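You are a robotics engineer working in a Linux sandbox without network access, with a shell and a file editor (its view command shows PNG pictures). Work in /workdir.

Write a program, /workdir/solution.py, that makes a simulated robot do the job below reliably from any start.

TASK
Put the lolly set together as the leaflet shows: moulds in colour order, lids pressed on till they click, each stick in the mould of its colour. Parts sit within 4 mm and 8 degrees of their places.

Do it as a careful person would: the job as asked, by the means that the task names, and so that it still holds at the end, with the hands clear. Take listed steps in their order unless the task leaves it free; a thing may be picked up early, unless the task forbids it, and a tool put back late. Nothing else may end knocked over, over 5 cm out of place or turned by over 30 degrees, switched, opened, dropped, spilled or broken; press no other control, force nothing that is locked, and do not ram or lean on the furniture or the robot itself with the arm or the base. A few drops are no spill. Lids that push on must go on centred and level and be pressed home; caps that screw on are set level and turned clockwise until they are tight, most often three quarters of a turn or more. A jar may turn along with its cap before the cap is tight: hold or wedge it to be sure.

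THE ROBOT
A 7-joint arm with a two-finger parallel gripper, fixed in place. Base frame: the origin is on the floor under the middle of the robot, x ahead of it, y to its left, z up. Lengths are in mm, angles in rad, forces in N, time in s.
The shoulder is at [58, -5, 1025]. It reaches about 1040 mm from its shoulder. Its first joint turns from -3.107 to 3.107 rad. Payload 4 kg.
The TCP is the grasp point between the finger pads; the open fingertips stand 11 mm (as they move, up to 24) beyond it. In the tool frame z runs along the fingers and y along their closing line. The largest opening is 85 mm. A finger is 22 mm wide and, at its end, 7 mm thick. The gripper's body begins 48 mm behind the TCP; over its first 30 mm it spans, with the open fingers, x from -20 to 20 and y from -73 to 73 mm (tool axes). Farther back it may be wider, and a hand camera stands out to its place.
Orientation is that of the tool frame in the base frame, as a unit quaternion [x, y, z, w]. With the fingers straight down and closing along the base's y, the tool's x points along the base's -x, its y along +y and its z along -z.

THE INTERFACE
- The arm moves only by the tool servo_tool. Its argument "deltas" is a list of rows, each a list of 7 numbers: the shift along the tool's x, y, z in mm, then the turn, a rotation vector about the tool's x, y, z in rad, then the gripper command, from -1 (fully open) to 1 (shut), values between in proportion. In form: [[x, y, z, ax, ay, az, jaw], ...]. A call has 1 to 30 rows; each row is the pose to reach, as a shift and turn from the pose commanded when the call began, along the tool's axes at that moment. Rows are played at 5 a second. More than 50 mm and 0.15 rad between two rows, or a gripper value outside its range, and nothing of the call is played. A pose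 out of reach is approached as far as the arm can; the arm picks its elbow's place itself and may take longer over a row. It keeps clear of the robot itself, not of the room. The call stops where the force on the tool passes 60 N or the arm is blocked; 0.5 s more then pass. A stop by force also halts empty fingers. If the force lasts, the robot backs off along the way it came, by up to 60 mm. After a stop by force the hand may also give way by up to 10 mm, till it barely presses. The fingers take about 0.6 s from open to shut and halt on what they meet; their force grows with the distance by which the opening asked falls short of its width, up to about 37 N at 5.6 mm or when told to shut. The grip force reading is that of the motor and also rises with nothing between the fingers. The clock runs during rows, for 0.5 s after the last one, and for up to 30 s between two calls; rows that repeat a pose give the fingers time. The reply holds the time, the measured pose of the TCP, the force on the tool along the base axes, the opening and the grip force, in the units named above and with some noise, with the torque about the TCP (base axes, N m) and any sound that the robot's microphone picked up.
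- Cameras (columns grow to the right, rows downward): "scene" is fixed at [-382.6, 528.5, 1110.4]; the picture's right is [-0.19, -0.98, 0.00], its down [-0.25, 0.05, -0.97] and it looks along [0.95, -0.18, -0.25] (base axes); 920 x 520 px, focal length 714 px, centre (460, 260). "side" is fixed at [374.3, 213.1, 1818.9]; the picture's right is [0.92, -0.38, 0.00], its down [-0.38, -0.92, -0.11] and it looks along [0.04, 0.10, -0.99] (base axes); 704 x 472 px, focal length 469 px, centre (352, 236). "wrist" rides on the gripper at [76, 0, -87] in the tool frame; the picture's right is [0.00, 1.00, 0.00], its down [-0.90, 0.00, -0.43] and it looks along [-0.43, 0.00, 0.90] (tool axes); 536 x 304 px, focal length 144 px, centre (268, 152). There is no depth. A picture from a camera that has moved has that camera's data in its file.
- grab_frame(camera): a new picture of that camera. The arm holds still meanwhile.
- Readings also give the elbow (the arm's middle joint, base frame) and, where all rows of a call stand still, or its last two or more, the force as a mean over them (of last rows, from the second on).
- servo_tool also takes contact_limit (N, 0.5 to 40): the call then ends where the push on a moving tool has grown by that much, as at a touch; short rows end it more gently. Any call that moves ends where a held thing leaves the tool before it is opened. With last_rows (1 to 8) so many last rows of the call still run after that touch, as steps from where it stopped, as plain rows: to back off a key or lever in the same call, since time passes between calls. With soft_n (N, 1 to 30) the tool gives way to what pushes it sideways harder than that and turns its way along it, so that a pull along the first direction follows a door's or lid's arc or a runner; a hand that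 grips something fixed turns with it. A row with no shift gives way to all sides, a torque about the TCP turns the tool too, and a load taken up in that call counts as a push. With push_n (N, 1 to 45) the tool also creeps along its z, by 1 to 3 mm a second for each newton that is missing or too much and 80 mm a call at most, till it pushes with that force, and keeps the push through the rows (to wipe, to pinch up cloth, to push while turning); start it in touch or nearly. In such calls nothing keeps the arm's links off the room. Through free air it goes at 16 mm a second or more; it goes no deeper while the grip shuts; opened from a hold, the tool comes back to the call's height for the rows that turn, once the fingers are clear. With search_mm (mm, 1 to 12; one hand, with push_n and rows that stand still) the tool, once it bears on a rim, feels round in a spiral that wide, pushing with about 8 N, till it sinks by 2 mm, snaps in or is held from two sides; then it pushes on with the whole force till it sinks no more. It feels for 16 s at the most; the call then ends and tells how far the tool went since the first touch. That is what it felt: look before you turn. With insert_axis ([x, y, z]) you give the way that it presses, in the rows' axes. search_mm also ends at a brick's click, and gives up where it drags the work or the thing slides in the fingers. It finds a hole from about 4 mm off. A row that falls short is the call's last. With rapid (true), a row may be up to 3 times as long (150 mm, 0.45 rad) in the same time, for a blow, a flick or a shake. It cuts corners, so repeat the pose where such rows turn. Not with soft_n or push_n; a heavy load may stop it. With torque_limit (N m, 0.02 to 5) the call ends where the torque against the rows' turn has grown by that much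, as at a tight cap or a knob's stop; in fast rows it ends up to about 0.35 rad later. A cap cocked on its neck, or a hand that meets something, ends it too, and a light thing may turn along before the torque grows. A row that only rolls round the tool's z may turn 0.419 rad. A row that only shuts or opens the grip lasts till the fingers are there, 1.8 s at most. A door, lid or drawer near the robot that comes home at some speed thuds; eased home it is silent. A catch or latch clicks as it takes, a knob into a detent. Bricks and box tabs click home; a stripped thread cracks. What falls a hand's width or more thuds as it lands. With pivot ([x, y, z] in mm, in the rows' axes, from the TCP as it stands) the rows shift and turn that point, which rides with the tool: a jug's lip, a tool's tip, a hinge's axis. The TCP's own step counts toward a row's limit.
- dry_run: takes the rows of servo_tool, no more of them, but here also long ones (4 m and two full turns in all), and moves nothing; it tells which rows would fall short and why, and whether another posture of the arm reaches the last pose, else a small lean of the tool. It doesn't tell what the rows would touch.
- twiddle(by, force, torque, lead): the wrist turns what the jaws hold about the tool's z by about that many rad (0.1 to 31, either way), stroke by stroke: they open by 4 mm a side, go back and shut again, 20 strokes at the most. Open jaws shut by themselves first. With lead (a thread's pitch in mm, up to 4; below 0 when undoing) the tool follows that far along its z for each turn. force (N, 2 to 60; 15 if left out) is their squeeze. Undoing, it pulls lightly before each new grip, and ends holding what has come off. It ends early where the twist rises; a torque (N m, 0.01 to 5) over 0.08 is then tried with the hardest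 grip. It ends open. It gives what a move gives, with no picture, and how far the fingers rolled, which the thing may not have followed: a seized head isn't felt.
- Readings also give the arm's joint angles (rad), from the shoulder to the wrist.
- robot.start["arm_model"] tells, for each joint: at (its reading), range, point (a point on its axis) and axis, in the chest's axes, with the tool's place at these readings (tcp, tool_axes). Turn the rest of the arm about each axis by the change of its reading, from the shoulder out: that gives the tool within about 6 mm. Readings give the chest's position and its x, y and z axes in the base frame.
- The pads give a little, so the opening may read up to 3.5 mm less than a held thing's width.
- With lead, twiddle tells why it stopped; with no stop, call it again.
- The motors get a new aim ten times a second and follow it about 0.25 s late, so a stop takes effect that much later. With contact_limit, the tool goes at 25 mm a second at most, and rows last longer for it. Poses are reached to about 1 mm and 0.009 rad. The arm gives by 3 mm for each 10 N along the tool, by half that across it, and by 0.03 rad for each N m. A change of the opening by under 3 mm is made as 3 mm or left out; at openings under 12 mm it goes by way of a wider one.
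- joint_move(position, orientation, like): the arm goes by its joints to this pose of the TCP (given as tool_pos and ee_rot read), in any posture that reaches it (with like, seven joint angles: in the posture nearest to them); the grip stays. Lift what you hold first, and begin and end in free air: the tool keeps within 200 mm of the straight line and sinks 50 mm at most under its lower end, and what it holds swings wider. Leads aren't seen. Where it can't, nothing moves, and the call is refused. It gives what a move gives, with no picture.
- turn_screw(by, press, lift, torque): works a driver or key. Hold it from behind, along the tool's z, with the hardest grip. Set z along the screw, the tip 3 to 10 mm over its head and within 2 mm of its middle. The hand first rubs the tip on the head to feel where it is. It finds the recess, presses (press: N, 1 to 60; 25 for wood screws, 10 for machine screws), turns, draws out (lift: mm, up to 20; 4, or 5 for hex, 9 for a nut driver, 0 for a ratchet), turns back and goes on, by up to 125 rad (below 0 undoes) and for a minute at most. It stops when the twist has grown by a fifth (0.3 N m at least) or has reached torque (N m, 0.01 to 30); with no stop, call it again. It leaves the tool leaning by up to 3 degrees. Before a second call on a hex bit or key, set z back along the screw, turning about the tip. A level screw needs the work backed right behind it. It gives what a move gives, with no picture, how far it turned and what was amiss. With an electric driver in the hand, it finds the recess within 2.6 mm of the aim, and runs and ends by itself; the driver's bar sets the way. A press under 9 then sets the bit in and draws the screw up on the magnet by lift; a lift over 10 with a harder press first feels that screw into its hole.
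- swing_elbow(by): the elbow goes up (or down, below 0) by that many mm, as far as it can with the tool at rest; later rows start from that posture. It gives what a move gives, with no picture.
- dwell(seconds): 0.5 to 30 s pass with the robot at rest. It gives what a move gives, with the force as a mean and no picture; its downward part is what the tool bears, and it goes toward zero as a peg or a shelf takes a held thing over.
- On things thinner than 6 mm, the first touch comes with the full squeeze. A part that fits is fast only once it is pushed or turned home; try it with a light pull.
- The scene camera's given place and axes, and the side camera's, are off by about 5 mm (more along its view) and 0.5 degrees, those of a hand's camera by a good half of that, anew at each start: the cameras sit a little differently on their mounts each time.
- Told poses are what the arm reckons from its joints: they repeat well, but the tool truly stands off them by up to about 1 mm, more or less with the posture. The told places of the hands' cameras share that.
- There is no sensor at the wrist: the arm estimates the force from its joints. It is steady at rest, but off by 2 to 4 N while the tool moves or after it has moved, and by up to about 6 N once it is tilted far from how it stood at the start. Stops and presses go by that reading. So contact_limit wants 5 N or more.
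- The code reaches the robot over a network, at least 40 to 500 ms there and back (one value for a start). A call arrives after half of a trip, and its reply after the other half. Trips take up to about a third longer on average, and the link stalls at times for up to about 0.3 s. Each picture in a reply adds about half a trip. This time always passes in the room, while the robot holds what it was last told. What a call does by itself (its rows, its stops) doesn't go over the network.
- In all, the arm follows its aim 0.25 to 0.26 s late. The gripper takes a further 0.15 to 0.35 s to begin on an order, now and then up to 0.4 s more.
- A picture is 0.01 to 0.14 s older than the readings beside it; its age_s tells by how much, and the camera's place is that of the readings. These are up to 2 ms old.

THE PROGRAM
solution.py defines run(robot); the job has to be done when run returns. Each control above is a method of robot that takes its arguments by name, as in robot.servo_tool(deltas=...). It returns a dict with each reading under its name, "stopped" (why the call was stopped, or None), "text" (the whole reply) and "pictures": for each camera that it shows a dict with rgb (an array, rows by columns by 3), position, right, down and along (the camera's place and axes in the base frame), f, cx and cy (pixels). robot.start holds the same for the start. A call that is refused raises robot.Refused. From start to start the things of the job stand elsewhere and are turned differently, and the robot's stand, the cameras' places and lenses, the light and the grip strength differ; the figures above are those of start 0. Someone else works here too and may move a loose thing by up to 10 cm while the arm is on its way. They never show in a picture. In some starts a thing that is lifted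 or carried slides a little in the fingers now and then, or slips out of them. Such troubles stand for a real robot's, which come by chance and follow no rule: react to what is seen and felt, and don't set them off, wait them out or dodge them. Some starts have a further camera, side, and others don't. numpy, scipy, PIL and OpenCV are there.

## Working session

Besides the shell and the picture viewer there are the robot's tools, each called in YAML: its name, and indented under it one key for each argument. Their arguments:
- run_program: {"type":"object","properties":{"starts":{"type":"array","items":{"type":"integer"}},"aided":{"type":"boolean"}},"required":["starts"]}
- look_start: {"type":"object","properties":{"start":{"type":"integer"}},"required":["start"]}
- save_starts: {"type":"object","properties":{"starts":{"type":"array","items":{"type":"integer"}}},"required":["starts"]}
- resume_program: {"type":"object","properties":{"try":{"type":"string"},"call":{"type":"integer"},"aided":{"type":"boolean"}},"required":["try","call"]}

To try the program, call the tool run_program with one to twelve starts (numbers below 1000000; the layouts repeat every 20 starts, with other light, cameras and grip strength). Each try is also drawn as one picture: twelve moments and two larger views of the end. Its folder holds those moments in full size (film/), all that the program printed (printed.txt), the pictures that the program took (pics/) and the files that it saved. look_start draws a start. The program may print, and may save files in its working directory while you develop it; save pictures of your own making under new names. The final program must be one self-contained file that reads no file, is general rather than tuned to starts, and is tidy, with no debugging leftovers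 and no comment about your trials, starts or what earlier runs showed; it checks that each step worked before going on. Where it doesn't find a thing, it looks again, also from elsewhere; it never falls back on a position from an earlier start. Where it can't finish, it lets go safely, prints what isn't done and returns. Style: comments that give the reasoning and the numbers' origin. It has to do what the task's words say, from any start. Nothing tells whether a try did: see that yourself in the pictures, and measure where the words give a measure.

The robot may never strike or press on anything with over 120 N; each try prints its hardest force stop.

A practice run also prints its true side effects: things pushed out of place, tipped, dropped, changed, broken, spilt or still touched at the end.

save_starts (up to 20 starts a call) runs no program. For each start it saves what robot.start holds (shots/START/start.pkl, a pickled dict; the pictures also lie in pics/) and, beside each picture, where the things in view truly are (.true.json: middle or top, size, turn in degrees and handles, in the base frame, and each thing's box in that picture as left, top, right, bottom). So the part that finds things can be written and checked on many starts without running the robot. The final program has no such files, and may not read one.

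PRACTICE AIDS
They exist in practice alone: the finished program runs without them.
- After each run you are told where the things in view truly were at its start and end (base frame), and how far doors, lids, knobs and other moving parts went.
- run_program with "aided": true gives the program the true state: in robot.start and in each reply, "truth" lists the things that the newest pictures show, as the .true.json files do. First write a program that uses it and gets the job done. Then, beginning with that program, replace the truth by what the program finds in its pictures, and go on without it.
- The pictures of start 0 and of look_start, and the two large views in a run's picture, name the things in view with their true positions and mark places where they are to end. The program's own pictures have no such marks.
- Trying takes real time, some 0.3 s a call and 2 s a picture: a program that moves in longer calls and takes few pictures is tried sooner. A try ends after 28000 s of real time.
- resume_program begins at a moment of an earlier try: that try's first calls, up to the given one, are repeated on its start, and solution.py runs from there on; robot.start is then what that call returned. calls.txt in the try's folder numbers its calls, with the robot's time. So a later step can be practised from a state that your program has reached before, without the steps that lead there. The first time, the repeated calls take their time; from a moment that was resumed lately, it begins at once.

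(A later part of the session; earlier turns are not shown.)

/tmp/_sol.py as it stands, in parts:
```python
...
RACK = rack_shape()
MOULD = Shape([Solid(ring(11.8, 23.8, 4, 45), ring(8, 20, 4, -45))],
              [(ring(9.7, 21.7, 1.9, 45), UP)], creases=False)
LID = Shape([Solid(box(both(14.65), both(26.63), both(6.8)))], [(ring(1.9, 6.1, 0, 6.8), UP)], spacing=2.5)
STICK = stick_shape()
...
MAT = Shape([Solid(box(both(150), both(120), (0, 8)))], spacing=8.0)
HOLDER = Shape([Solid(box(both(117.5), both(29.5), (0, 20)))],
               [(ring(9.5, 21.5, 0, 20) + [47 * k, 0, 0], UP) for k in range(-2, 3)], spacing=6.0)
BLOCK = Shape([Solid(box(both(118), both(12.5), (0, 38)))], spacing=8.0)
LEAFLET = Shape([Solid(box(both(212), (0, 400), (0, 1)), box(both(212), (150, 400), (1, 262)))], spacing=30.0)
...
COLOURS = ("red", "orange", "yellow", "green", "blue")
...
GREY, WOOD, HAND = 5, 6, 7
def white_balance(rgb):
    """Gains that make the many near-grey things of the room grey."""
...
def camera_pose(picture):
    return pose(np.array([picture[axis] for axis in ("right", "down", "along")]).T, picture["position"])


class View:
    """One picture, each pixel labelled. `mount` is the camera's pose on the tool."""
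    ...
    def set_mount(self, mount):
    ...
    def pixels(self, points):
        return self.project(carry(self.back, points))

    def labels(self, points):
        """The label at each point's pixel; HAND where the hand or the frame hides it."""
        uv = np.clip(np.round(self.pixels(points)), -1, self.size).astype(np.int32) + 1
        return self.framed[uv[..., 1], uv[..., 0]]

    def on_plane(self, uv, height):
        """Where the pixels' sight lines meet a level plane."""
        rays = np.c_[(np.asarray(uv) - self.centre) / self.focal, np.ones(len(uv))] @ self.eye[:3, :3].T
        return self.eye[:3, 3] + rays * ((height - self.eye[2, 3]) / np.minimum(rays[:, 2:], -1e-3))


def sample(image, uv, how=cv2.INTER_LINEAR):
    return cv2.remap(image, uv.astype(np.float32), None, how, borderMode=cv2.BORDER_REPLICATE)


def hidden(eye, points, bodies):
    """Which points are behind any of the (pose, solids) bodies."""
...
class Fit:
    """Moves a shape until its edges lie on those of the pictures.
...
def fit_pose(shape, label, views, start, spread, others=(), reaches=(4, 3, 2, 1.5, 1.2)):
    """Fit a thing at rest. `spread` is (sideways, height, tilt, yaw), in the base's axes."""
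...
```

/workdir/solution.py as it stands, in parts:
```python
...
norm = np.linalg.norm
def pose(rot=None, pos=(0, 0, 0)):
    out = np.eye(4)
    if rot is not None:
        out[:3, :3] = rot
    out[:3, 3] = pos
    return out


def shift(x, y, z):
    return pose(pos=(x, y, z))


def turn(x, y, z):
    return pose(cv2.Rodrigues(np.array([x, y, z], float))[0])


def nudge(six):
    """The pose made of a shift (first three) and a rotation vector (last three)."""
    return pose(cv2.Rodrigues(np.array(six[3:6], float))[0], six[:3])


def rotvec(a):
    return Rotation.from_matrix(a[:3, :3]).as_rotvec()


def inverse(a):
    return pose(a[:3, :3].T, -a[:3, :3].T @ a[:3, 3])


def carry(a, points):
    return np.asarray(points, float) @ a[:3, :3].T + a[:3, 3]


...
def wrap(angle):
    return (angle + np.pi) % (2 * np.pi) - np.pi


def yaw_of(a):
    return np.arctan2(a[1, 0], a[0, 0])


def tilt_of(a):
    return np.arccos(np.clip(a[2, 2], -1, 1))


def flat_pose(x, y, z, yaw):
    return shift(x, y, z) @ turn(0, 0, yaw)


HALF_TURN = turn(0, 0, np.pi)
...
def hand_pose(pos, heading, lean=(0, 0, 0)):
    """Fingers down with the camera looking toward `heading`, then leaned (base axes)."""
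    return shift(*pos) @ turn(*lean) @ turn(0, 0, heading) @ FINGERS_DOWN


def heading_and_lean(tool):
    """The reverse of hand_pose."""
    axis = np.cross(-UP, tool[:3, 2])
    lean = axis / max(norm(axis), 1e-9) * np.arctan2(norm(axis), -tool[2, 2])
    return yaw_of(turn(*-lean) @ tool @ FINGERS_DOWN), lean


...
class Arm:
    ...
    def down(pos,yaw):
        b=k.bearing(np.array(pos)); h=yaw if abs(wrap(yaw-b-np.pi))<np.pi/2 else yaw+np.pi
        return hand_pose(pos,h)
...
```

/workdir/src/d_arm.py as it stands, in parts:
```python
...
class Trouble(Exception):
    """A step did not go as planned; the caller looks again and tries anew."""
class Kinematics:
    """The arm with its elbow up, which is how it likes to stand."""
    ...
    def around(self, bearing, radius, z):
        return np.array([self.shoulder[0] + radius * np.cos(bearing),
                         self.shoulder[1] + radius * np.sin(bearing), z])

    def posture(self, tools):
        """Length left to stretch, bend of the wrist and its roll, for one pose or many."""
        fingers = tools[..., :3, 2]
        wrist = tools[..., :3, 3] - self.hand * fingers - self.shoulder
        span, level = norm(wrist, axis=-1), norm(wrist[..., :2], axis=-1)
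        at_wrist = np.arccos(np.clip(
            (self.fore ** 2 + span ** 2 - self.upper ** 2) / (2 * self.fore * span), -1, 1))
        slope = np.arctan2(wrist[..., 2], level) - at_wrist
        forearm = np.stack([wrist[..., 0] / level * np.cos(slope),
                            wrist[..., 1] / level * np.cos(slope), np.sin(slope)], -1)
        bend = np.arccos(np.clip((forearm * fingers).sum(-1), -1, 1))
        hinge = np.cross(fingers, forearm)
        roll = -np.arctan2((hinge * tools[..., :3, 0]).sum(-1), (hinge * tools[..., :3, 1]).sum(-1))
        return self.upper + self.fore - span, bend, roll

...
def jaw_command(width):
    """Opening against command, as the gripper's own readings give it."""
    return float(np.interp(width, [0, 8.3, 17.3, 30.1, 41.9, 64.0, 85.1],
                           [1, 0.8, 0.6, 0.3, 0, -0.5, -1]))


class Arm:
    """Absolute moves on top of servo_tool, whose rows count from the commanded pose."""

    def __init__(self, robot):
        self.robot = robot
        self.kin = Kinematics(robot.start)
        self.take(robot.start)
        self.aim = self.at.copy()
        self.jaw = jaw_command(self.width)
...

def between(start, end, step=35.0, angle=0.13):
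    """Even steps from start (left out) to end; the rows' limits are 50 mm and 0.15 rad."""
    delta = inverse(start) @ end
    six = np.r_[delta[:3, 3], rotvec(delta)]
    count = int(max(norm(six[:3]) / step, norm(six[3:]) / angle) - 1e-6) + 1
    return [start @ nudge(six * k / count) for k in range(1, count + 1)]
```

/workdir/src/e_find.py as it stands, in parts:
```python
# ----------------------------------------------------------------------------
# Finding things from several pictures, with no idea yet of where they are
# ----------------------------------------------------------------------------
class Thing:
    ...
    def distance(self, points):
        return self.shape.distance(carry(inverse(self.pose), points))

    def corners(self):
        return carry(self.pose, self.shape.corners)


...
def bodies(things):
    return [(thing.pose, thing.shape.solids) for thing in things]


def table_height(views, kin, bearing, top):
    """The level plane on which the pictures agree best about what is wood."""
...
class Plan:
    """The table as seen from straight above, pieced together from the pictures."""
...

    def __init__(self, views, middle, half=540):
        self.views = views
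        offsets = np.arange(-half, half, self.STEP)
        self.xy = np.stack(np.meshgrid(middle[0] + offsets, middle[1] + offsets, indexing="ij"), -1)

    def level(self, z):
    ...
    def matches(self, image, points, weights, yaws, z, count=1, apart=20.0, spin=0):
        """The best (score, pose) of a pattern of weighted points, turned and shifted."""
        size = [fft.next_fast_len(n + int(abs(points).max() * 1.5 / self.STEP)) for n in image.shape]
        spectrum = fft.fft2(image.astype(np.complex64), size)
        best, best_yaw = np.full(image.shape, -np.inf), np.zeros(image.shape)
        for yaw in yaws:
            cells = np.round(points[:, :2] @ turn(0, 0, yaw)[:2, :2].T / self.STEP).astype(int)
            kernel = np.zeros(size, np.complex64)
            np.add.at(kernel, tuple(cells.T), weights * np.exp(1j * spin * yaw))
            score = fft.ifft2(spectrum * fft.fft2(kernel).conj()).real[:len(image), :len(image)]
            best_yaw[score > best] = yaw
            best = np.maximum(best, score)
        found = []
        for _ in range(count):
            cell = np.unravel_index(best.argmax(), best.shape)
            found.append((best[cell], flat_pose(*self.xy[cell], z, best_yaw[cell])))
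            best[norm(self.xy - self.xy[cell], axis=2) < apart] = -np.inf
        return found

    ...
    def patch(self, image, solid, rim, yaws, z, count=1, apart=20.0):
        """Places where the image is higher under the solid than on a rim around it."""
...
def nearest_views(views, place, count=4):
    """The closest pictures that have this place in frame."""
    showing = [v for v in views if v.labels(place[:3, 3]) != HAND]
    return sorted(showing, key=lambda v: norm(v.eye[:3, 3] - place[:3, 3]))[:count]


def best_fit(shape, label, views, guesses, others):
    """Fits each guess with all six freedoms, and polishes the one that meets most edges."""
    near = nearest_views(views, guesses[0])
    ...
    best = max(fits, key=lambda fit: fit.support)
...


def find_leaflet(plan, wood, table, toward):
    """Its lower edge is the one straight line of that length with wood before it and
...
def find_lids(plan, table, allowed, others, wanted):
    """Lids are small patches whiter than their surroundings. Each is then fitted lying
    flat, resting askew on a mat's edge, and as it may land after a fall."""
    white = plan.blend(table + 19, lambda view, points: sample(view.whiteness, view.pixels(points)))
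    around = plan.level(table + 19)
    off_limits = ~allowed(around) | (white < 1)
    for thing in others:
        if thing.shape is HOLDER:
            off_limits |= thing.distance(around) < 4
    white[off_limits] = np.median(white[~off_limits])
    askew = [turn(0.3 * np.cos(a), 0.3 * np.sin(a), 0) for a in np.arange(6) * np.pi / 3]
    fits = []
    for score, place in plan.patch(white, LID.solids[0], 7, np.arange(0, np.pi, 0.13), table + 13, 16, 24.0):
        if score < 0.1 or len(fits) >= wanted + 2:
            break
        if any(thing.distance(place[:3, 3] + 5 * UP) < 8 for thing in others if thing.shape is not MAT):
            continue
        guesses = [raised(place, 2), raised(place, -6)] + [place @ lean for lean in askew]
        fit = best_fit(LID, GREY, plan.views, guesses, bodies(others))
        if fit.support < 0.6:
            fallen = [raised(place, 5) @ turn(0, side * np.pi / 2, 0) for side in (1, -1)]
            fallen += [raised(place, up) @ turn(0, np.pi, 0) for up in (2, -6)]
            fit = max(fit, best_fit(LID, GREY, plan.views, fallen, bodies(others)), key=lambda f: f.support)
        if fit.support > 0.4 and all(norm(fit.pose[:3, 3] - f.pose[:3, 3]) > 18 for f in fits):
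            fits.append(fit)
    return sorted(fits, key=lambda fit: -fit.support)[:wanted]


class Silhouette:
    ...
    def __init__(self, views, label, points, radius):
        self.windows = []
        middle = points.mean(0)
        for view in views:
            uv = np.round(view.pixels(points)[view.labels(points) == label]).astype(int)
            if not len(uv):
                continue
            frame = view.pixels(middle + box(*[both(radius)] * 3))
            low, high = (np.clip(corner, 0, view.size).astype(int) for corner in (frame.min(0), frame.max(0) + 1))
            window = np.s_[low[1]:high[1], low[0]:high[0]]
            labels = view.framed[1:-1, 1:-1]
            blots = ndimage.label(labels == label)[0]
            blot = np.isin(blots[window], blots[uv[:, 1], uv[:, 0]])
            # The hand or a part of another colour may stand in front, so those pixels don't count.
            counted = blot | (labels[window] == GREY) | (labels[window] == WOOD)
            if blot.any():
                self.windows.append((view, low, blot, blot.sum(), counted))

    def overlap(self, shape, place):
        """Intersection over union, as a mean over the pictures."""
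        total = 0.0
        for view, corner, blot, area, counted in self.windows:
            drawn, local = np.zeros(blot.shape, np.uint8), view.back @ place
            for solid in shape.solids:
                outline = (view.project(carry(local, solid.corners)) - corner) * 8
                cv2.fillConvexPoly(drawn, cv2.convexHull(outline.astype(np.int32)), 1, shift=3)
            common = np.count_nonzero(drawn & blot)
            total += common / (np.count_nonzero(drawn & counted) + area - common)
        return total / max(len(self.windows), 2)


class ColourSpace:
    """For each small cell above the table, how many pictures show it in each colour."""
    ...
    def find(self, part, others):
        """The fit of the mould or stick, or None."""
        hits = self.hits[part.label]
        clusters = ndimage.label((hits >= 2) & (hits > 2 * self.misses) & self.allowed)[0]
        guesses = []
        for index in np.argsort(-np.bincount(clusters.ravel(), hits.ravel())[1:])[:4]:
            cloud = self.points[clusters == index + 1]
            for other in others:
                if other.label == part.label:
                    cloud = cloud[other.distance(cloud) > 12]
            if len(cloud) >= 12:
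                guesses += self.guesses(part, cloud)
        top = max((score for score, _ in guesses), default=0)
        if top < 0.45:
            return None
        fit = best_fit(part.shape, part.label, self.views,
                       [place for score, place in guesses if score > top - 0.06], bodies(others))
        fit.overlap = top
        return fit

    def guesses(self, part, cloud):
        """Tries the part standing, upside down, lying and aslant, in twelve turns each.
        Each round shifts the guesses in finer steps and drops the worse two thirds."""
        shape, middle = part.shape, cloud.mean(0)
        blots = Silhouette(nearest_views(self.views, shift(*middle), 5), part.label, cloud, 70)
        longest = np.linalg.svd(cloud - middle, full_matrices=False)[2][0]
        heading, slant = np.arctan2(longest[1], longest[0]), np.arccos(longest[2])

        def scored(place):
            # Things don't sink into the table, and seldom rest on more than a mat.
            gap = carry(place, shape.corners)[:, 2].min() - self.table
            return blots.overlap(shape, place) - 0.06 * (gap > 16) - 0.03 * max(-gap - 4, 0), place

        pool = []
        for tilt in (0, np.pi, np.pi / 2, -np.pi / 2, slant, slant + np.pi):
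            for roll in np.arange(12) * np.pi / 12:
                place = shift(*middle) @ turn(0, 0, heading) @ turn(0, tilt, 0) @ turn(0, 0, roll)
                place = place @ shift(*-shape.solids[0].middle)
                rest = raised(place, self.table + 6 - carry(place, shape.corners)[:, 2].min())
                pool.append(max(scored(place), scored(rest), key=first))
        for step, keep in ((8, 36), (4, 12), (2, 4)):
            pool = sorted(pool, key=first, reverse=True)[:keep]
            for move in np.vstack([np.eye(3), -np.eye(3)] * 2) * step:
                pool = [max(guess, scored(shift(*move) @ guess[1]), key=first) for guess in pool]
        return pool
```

View /workdir/v/a.jpg

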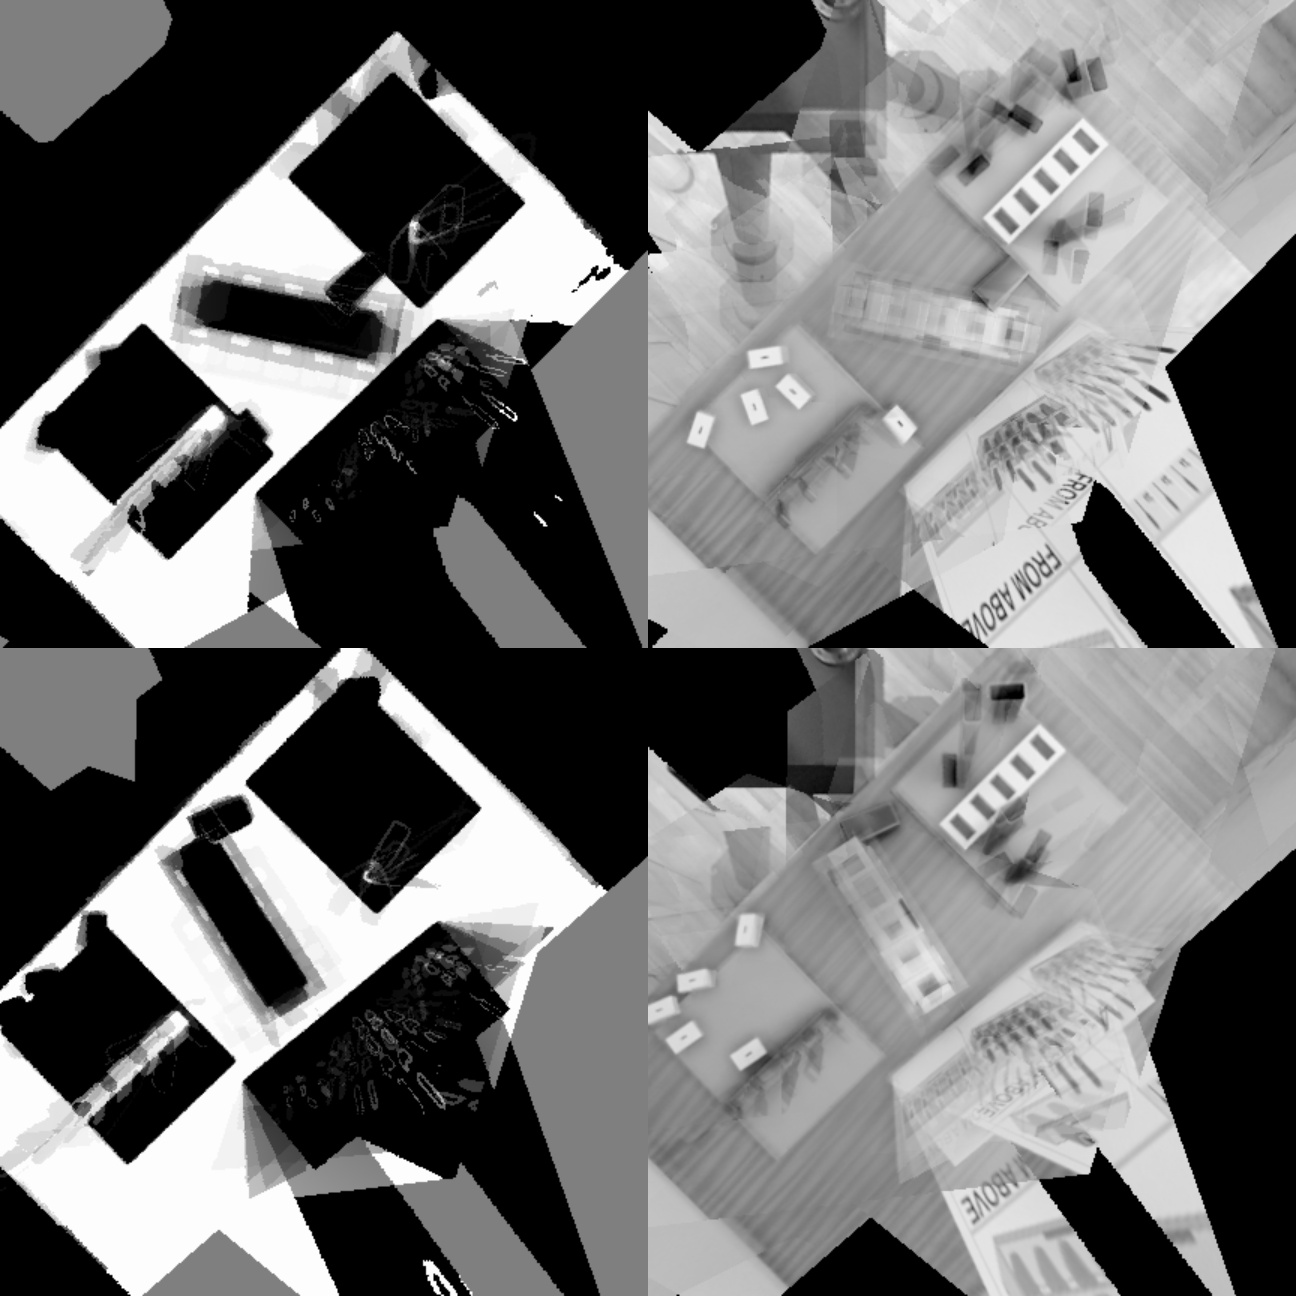

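```bash
cd /workdir && python3 - <<'EOF'
s=open('src/e_find.py').read()
s=s.replace('''    def __init__(self, views, middle, half=540):
        self.views = views
        offsets = np.arange(-half, half, self.STEP)
        self.xy = np.stack(np.meshgrid(middle[0] + offsets, middle[1] + offsets, indexing="ij"), -1)
''','''    def __init__(self, views, area):
        self.views = views
        spans = [np.arange(area[:, k].min(), area[:, k].max(), self.STEP) for k in (0, 1)]
        self.xy = np.stack(np.meshgrid(*spans, indexing="ij"), -1)
''')
s=s.replace(".real[:len(image), :len(image)]",".real[:image.shape[0], :image.shape[1]]")
s=s.replace("    white[off_limits] = np.median(white[~off_limits])\n","    white = np.where(off_limits, 0, white - np.median(white[~off_limits]))\n")
s=s.replace('''            # The hand or a part of another colour may stand in front, so those pixels don't count.
            counted = blot | (labels[window] == GREY) | (labels[window] == WOOD)
''','''            # The hand hides the part, and one of another colour does so half of the time.
            counted = np.select([labels[window] == HAND, (labels[window] < GREY) & ~blot], [0, 0.5], 1)
''').replace("(np.count_nonzero(drawn & counted) + area - common)","(counted[drawn > 0].sum() + area - common)")
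s=s.replace('''        guesses = []
        for index in np.argsort''','''        fits = []
        for index in np.argsort''')
i=s.index("            if len(cloud) >= 12:"); j=s.index("    def guesses(")
s=s[:i]+'''            guesses = self.guesses(part, cloud) if len(cloud) >= 12 else []
            top = max(map(first, guesses), default=0)
            if top > 0.45:
                close = [place for score, place in guesses if score > top - 0.1]
                fit = best_fit(part.shape, part.label, self.views, close, bodies(others))
                fit.overlap = top
                fits.append((top + fit.support, fit))
        return max(fits, key=first, default=(0, None))[1]

'''+s[j:]
s=s.replace('''        for step, keep in ((8, 36), (4, 12), (2, 4)):
            pool = sorted(pool, key=first, reverse=True)[:keep]
            for move in np.vstack([np.eye(3), -np.eye(3)] * 2) * step:
                pool = [max(guess, scored(shift(*move) @ guess[1]), key=first) for guess in pool]
        return pool
''','''        for step, keep in ((8, 36), (4, 16), (2, 6)):
            pool = sorted(pool, key=first, reverse=True)[:keep]
            if pool[0][0] < 0.5 - step / 25:  # the wrong size altogether
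                return []
            for move in np.vstack([np.eye(3), -np.eye(3)] * 2) * step:
                pool = [max(guess, scored(shift(*move) @ guess[1]), key=first) for guess in pool]
        return pool
''').replace("drops the worse two thirds","drops the worse half")
open('src/e_find.py','w').write(s)

s=open('src/d_arm.py').read()
i=s.index('class Arm:')
s=s[:i]+'''def between(start, end, step=35.0, angle=0.13):
    """Even steps from start (left out) to end; the rows' limits are 50 mm and 0.15 rad."""
    delta = inverse(start) @ end
    six = np.r_[delta[:3, 3], rotvec(delta)]
    count = int(max(norm(six[:3]) / step, norm(six[3:]) / angle) - 1e-6) + 1
    return [start @ nudge(six * k / count) for k in range(1, count + 1)]


class Arm:
    """Absolute moves on top of servo_tool, whose rows count from the commanded pose.
    `at` is the measured pose and `aim` the best guess at the commanded one."""

    def __init__(self, robot):
        self.robot = robot
        self.kin = Kinematics(robot.start)
        self.heard = ""
        self.take(robot.start)
        self.aim = self.at.copy()
        self.jaw = jaw_command(self.width)

    def take(self, reply):
        self.reply = reply
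        self.at = pose(Rotation.from_quat(reply["ee_rot"]).as_matrix(), reply["tool_pos"])
        self.width = reply["gripper_width"]
        self.force = np.array(reply.get("mean force", reply["force"]), float)
        self.heard += "".join(line for line in reply.get("text", "").splitlines() if line.startswith("heard"))

    def play(self, poses, **options):
        """Run through the poses; returns why the arm stopped early, or None."""
        poses = list(poses)
        while poses:
            back, rows = inverse(self.aim), []
            for target in poses[:30]:
                step = back @ target
                if rows and norm(rotvec(step)) > 2.8:  # a rotation vector flips at pi
                    break
                rows.append([*step[:3, 3], *rotvec(step), self.jaw])
            self.take(self.robot.servo_tool(deltas=np.array(rows).tolist(), **options))
            line, poses = [self.aim] + poses[:len(rows)], poses[len(rows):]
            why = self.reply["stopped"] or ("out of reach" if "out of reach" in self.reply["text"] else None)
            if why:
                self.aim = self.stop_on(line) if "row's line" in why else self.at.copy()
                return why
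            self.aim = line[-1]
        return None

    def stop_on(self, line):
        """After a touch the commanded pose lies on the rows' line, beside the tool."""
        fine = [p for a, b in zip(line, line[1:]) for p in between(a, b, 0.2, 0.01)]
        return min(fine, key=lambda p: norm(p[:3, 3] - self.at[:3, 3]))

    def fly(self, poses):
        """A move through free air, at whose end the arm stands still."""
        why = self.play(poses + poses[-1:])
        if why:
            raise Trouble(f"the arm stopped on its way: {why}")
        # Friction leaves the tool about 0.4 mm off its aim at random. What is left
        # over after several moves is an error in the guess, and is taken out of it.
        off = inverse(self.aim) @ self.at
        share = 0.3 if norm(off[:3, 3]) < 2 and norm(rotvec(off)) < 0.015 else 1.0
        self.aim = self.aim @ nudge(np.r_[off[:3, 3], rotvec(off)] * share)

    def line(self, target, step=25.0):
        self.fly(between(self.aim, target, step))

    def feel(self, target, step=4.0, limit=6.0):
        """Toward the target until something pushes back; tells whether it did."""
        why = self.play(between(self.aim, target, step), contact_limit=limit)
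        if why and "force" not in why:
            raise Trouble(f"the arm stopped: {why}")
        return bool(why)

    def set_jaw(self, width):
        self.jaw = jaw_command(width)
        self.play([self.aim])

    def path(self, start, end, height):
        """Up to that height, across and down. The hand turns the way round that the last
        joint allows, and is drawn in wherever the arm would be overstretched."""
        kin = self.kin
        (head0, lean0), (head1, lean1) = heading_and_lean(start), heading_and_lean(end)
        roll0, roll1 = kin.posture(start)[2], kin.posture(end)[2]
        if abs(roll0) > 2.75:  # near its ends only the joint itself tells which end it is
            joint = self.reply["joint angles"][6]
            roll0 = joint + wrap(roll0 - joint)
        rough = roll1 - roll0 + wrap(kin.bearing(end[:3, 3]) - kin.bearing(start[:3, 3]))
        swing = rough + wrap(head1 - head0 - rough)
        begin, finish = (np.r_[p[:2, 3], height] for p in (start, end))
        count = int(max(norm(finish - begin) / 35, np.hypot(swing, norm(lean1 - lean0)) / 0.13)) + 1
        across = [hand_pose(begin * (1 - s) + finish * s, head0 + swing * s, lean0 * (1 - s) + lean1 * s)
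                  for s in np.arange(count + 1) / count]
        poses = [start]
        for here in between(start, across[0], 25) + across[1:] + between(across[-1], end, 25)[:-1]:
            for _ in range(80):
                slack, bend, _ = kin.posture(here)
                if slack > 8 and bend < 1.97 and slack < 440:
                    break
                bearing = kin.bearing(here[:3, 3])
                here = shift(*np.array([np.cos(bearing), np.sin(bearing), 0]) * (3 if slack >= 440 else -3)) @ here
            poses += between(poses[-1], here, 45.0, 0.145)
        return poses[1:] + between(poses[-1], end, 45.0, 0.145)
'''
s=s.replace('''    def posture(self, tools):''','''    def stance(self, pos, lean):
        """The hand at pos, leaning outward, with the camera on its far side."""
        bearing = self.bearing(pos)
        return hand_pose(pos, bearing + np.pi, np.array([np.sin(bearing), -np.cos(bearing), 0]) * lean)

    def posture(self, tools):''')
open('src/d_arm.py','w').write(s)
EOF
cat > src/f_scene.py <<'EOF'


# ----------------------------------------------------------------------------
# What stands where
# ----------------------------------------------------------------------------

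def settled(place):
    """A fit that is within 5 degrees of upright is taken to stand flat."""
    return flat_pose(*place[:3, 3], yaw_of(place)) if tilt_of(place) < 0.09 else place


class Scene:
    """Everything on the table, as the hand camera has seen it."""

    def __init__(self, robot, arm):
        self.robot, self.arm, self.kin = robot, arm, arm.kin
        picture = robot.start["pictures"]["wrist"]
        self.gain = white_balance(picture["rgb"])
        self.told = inverse(arm.at) @ camera_pose(picture)
        self.mount = self.told
        self.rack = Thing("rack", RACK)
        self.moulds = [Thing(f"{colour} mould", MOULD, k) for k, colour in enumerate(COLOURS)]
        self.sticks = [Thing(f"{colour} stick", STICK, k) for k, colour in enumerate(COLOURS)]
        self.lids = [Thing("lid", LID) for _ in COLOURS]
        self.fixtures, self.slots, self.held = [], [], None
        self.bearing = self.kin.bearing(arm.at[:3, 3])

    def parts(self):
        return self.moulds + self.sticks + self.lids

    def things(self, *skip):
        """All that has a known place, but for what the hand holds."""
        return [thing for thing in self.fixtures + [self.rack] + self.parts()
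                if thing.pose is not None and thing is not self.held and thing not in skip]

    def look(self):
        picture = self.robot.grab_frame(camera="wrist")["pictures"]["wrist"]
        # The picture's axes have more digits than the arm's quaternion.
        tool = pose(camera_pose(picture)[:3, :3] @ self.told[:3, :3].T, self.arm.at[:3, 3])
        return View(picture, self.gain, tool, self.arm.width, self.mount)

    def look_from(self, tool):
        """For places high above everything, so the way needs no check."""
        self.arm.fly(self.arm.path(self.arm.aim, tool, max(self.arm.aim[2, 3], tool[2, 3])))
        return self.look()

    # --- the first look round

    def find_table(self):
        """Turns toward the middle of the wood, then gets its height from three pictures."""
        top = max(self.arm.at[2, 3], self.kin.shoulder[2] + 65)
        for _ in range(8):
            view = self.look_from(self.kin.stance(self.kin.around(self.bearing, 450, top), 0.3))
            wood = view.on_plane(np.argwhere(view.framed[1:-1, 1:-1] == WOOD)[:, ::-1], top - 350)
            wood = wood[norm(wood[:, :2] - self.kin.shoulder[:2], axis=1) < 850]
            if len(wood) < 1500:  # no table this way; go on round, within the first joint's range
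                self.bearing = wrap(self.bearing + 1.1) * 0.9
                continue
            off = np.percentile(wrap(self.kin.bearing(wood) - self.bearing), (2, 98)).mean()
            self.bearing += off
            if abs(off) < 0.12:
                break
        else:
            raise Trouble("no table in sight")
        self.arm.take(self.robot.swing_elbow(by=80))  # elbow fully up, as Kinematics reckons
        self.arm.aim = self.arm.at.copy()
        sides = [self.look_from(self.kin.stance(self.kin.around(self.bearing + side, 450, top), 0.3))
                 for side in (0.4, -0.4)]
        # The mats, 8 mm thick, pull the estimate up by about half of that.
        self.table = table_height([sides[0], view, sides[1]], self.kin, self.bearing, top) - 5
        self.area = self.kin.around(*np.meshgrid(self.bearing + np.linspace(-1.15, 1.15, 9), (300, 960)),
                                    np.zeros((2, 9))).reshape(3, -1).T

    def tour(self, skew=0.0):
        """Pictures from an inner and an outer arc, high enough to carry a part over all others."""
        stops = [(side, 420, 0.2) for side in (-0.75, 0, 0.75)]
        stops += [(side, 630, 0.42) for side in (0.7, 0.35, 0, -0.35, -0.7)]
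        height = self.table + (280 if self.held else 245)
        return [self.look_from(self.kin.stance(self.kin.around(self.bearing + side + skew, radius, height), lean))
                for side, radius, lean in stops]

    def circle(self, spot, height):
        """Pictures all round a spot. The hand leans differently in each, which is what
        tells how far along the fingers the camera sits."""
        bearing, views = self.kin.bearing(spot), []
        for heading, roll in ((-2.0, 0.4), (-0.7, -0.4), (0.7, 0.4), (2.0, -0.4)):
            level = hand_pose([*spot[:2], height], bearing + np.pi + heading)
            for lean in (roll, -roll, 0):
                tool = level @ shift(-15, 0, 70) @ turn(lean, 0, 0) @ shift(0, 0, -70)
                if self.kin.reaches(tool):
                    views.append(self.look_from(tool))
                    break
        return views

    def fit_rack(self, views, start, reaches, mount_spread=1e-3):
        """Fits the rack's place and, as far as asked, how the camera sits on the hand.
        That is off by some 3 mm and 0.005 rad from what is told."""
        def place(x, view):
            return view.eye @ inverse(nudge(x[4:])) @ view.back @ start @ flat_pose(*x[:4])

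        spread = np.r_[4, 4, 4, 0.03, np.array([3, 3, 4, 0.006, 0.006, 0.006]) * mount_spread]
        seated = [part for part in self.parts() if part.home]
        carried = [(start @ inverse(self.rack.pose) @ part.pose, part.shape.solids) for part in seated]
        fit = Fit(RACK, GREY, views, place, spread, carried, reaches)
        fit.pose = start @ flat_pose(*fit.x[:4])
        return fit

    def search_rack(self, views):
        guesses = Plan(views, self.area).outline(RACK, self.table + 33, 4, 35)
        return max((self.fit_rack(nearest_views(views, guess, 5), guess, (5, 4, 3, 2), 0.5) for _, guess in guesses),
                   key=lambda fit: fit.support)

    def calibrate(self, views):
        for reaches in ((5, 4, 3, 2), (2, 1.5, 1.2), (1.2, 1.2)):
            fit = self.fit_rack(views, self.rack.pose, reaches, 1.0)
            self.rack.pose, self.mount = fit.pose, self.mount @ nudge(fit.x[4:])
            for view in views:
                view.set_mount(self.mount)
        self.table = self.rack.pose[2, 3] - 33
        return fit.support

    def badge_side(self, views):
        """Above 0 if the dark badge, 60 x 8 mm on the base plate, is on the rack's -y side."""
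        votes = []
        for side in (-1, 1):
            contrasts = []
            for view in views:
                levels = []
                for spans in (((-24, 24),), ((-60, -38), (38, 60))):
                    xs = np.concatenate([np.linspace(*span, 12) for span in spans])
                    points = carry(self.rack.pose, [(x, side * y, -24.5) for x in xs for y in (33.5, 35, 36.5)])
                    seen = (view.labels(points) != HAND) & ~hidden(view.eye[:3, 3], points, bodies([self.rack]))
                    if seen.mean() > 0.8:
                        levels.append(np.median(sample(view.whiteness, view.pixels(points[None, seen]))))
                if len(levels) == 2:
                    contrasts.append(levels[1] - levels[0])
            votes.append(np.median(contrasts) if contrasts else 0.0)
        return votes[0] - votes[1]

    def find_fixtures(self, plan):
        wood = plan.wood(self.table + 4)
        score, place = find_leaflet(plan, wood, self.table, self.bearing)
        self.fixtures = [Thing("leaflet", LEAFLET, place=place)] * bool(score > 0.65)
        for thing in self.fixtures:
            wood[thing.distance(plan.level(self.table + 0.5)) < 1] = 0
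        mats = plan.patch(-wood, MAT.solids[0], 10, np.arange(0, np.pi, 0.035), self.table, 2, 230)
        self.fixtures += [Thing("mat", MAT, place=place) for score, place in mats if score > 0.9]
        self.fixtures += [Thing("holder", HOLDER, place=place)
                          for score, place in plan.outline(HOLDER, self.table) if score > 0.45]
        patches = ndimage.label(wood > 0.5)[0]
        top = [plan.xy[patches == np.bincount(patches.ravel())[1:].argmax() + 1]]
        top += [thing.corners()[:, :2] for thing in self.fixtures if thing.shape is MAT]
        outline = cv2.approxPolyDP(cv2.convexHull(np.vstack(top).astype(np.float32)), 5, True)
        self.rim = ConvexHull(outline[:, 0]).equations

    def off_table(self, points):
        """How far beyond the table's edge, below 0 on it."""
        return (points[..., :2] @ self.rim[:, :2].T + self.rim[:, 2]).max(-1)

    def allowed(self, points):
        """Where a part can be: on the table, and not in the leaflet with its coloured drawings."""
        result = self.off_table(points) < 45
        for thing in self.fixtures:
            if thing.shape is LEAFLET:
                result &= thing.distance(points) > 8
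        return result

    def find_block(self):
        """The block lies along the row of upright sticks, which stand 47 mm apart in it."""
        spots = np.array([s.pose[:3, 3] for s in self.sticks if s.pose is not None and tilt_of(s.pose) < 0.2])
        best = 2
        for a in spots:
            for b in spots:
                for index in range(5) if norm(b - a) > 40 else ():
                    block = flat_pose(*a[:2], self.table, np.arctan2(*(b - a)[1::-1])) @ shift(47 * (2 - index), 0, 0)
                    slots = [block @ shift(47 * k, 0, 60.5) for k in range(-2, 3)]
                    filled = sum(np.exp(-(norm(spots - slot[:3, 3], axis=1).min() / 6) ** 2) for slot in slots)
                    if filled > best:
                        best, found = filled, (block, slots)
        if best > 2:
            self.fixtures.append(Thing("block", BLOCK, place=found[0]))
            self.slots = found[1]

    def first_survey(self):
        self.find_table()
        for skew in (0, 0.15, -0.15):
            views = self.tour(skew)
            self.rack.pose = self.search_rack(views).pose
            views += self.circle(self.rack.pose[:3, 3], self.table + 200)
            support, badge = self.calibrate(views), self.badge_side(views)
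            if support > 0.5 and abs(badge) > 0.2:
                break
        else:
            raise Trouble("the rack or its badge can't be made out")
        if badge < 0:
            self.rack.pose = self.rack.pose @ HALF_TURN
        plan = Plan(views, self.area)
        self.find_fixtures(plan)
        self.find_parts(plan)
        self.find_block()
        self.find_parts(plan)

    # --- finding the parts, at first and whenever one has moved

    def confirm(self, part, views, guess):
        """The part's fit near the guess, if it is there."""
        near = nearest_views(views, guess)
        fit = fit_pose(part.shape, part.label, near, guess, (2, 1.5, 0.03, 0.05), bodies(self.things(part)), (3, 2, 1.5))
        return fit if fit.seen > 20 and fit.support > (0.5 if part.shape is LID else 0.38) else None

    def find_parts(self, plan):
        loose = [part for part in self.parts() if not part.home and part is not self.held]
        for part in loose:
            guesses = [part.pose] if part.pose is not None else []
            if part.shape is STICK:  # in a slot it faces along the block
                guesses = [slot for slot in self.slots if not guesses or norm((slot - guesses[0])[:3, 3]) < 25] + guesses
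            fits = [fit for fit in (self.confirm(part, plan.views, guess) for guess in guesses) if fit]
            part.pose = settled(fits[0].pose) if fits else None
        lost = [part for part in loose if part.pose is None]
        space = ColourSpace(plan, self.table, self.allowed) if any(part.shape is not LID for part in lost) else None
        for part in lost:
            fit = space.find(part, self.things()) if part.shape is not LID else None
            part.pose = settled(fit.pose) if fit and fit.support > 0.22 else None
        lids = [part for part in lost if part.shape is LID]
        if lids:
            for lid, fit in zip(lids, find_lids(plan, self.table, self.allowed, self.things(), len(lids))):
                lid.pose = settled(fit.pose)
EOF
cat > dev_tail.py <<'EOF'


import pickle as _pk, time as _tm
class _Rec:
    def __init__(s, r): s.r=r; s.start=r.start; s.Refused=r.Refused; s.log=[('start',{},r.start)]
    def __getattr__(s, n):
        f=getattr(s.r,n)
        def g(**k):
            rep=f(**k); s.log.append((n,k,rep)); return rep
        return g
_run=run
def run(robot):
    rec=_Rec(robot)
    try: _run(rec)
    finally: _pk.dump(rec.log,open('log.pkl','wb'))
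EOF
cat > ex7.py <<'EOF'

def run(robot):
    arm=Arm(robot); sc=Scene(robot,arm); sc.first_survey()
    print('missing',[p.name for p in sc.parts() if p.pose is None],[f.name for f in sc.fixtures])
EOF
cat src/*.py ex7.py dev_tail.py > solution.py; python3 -c "import solution"
```

```text
(no output)
```

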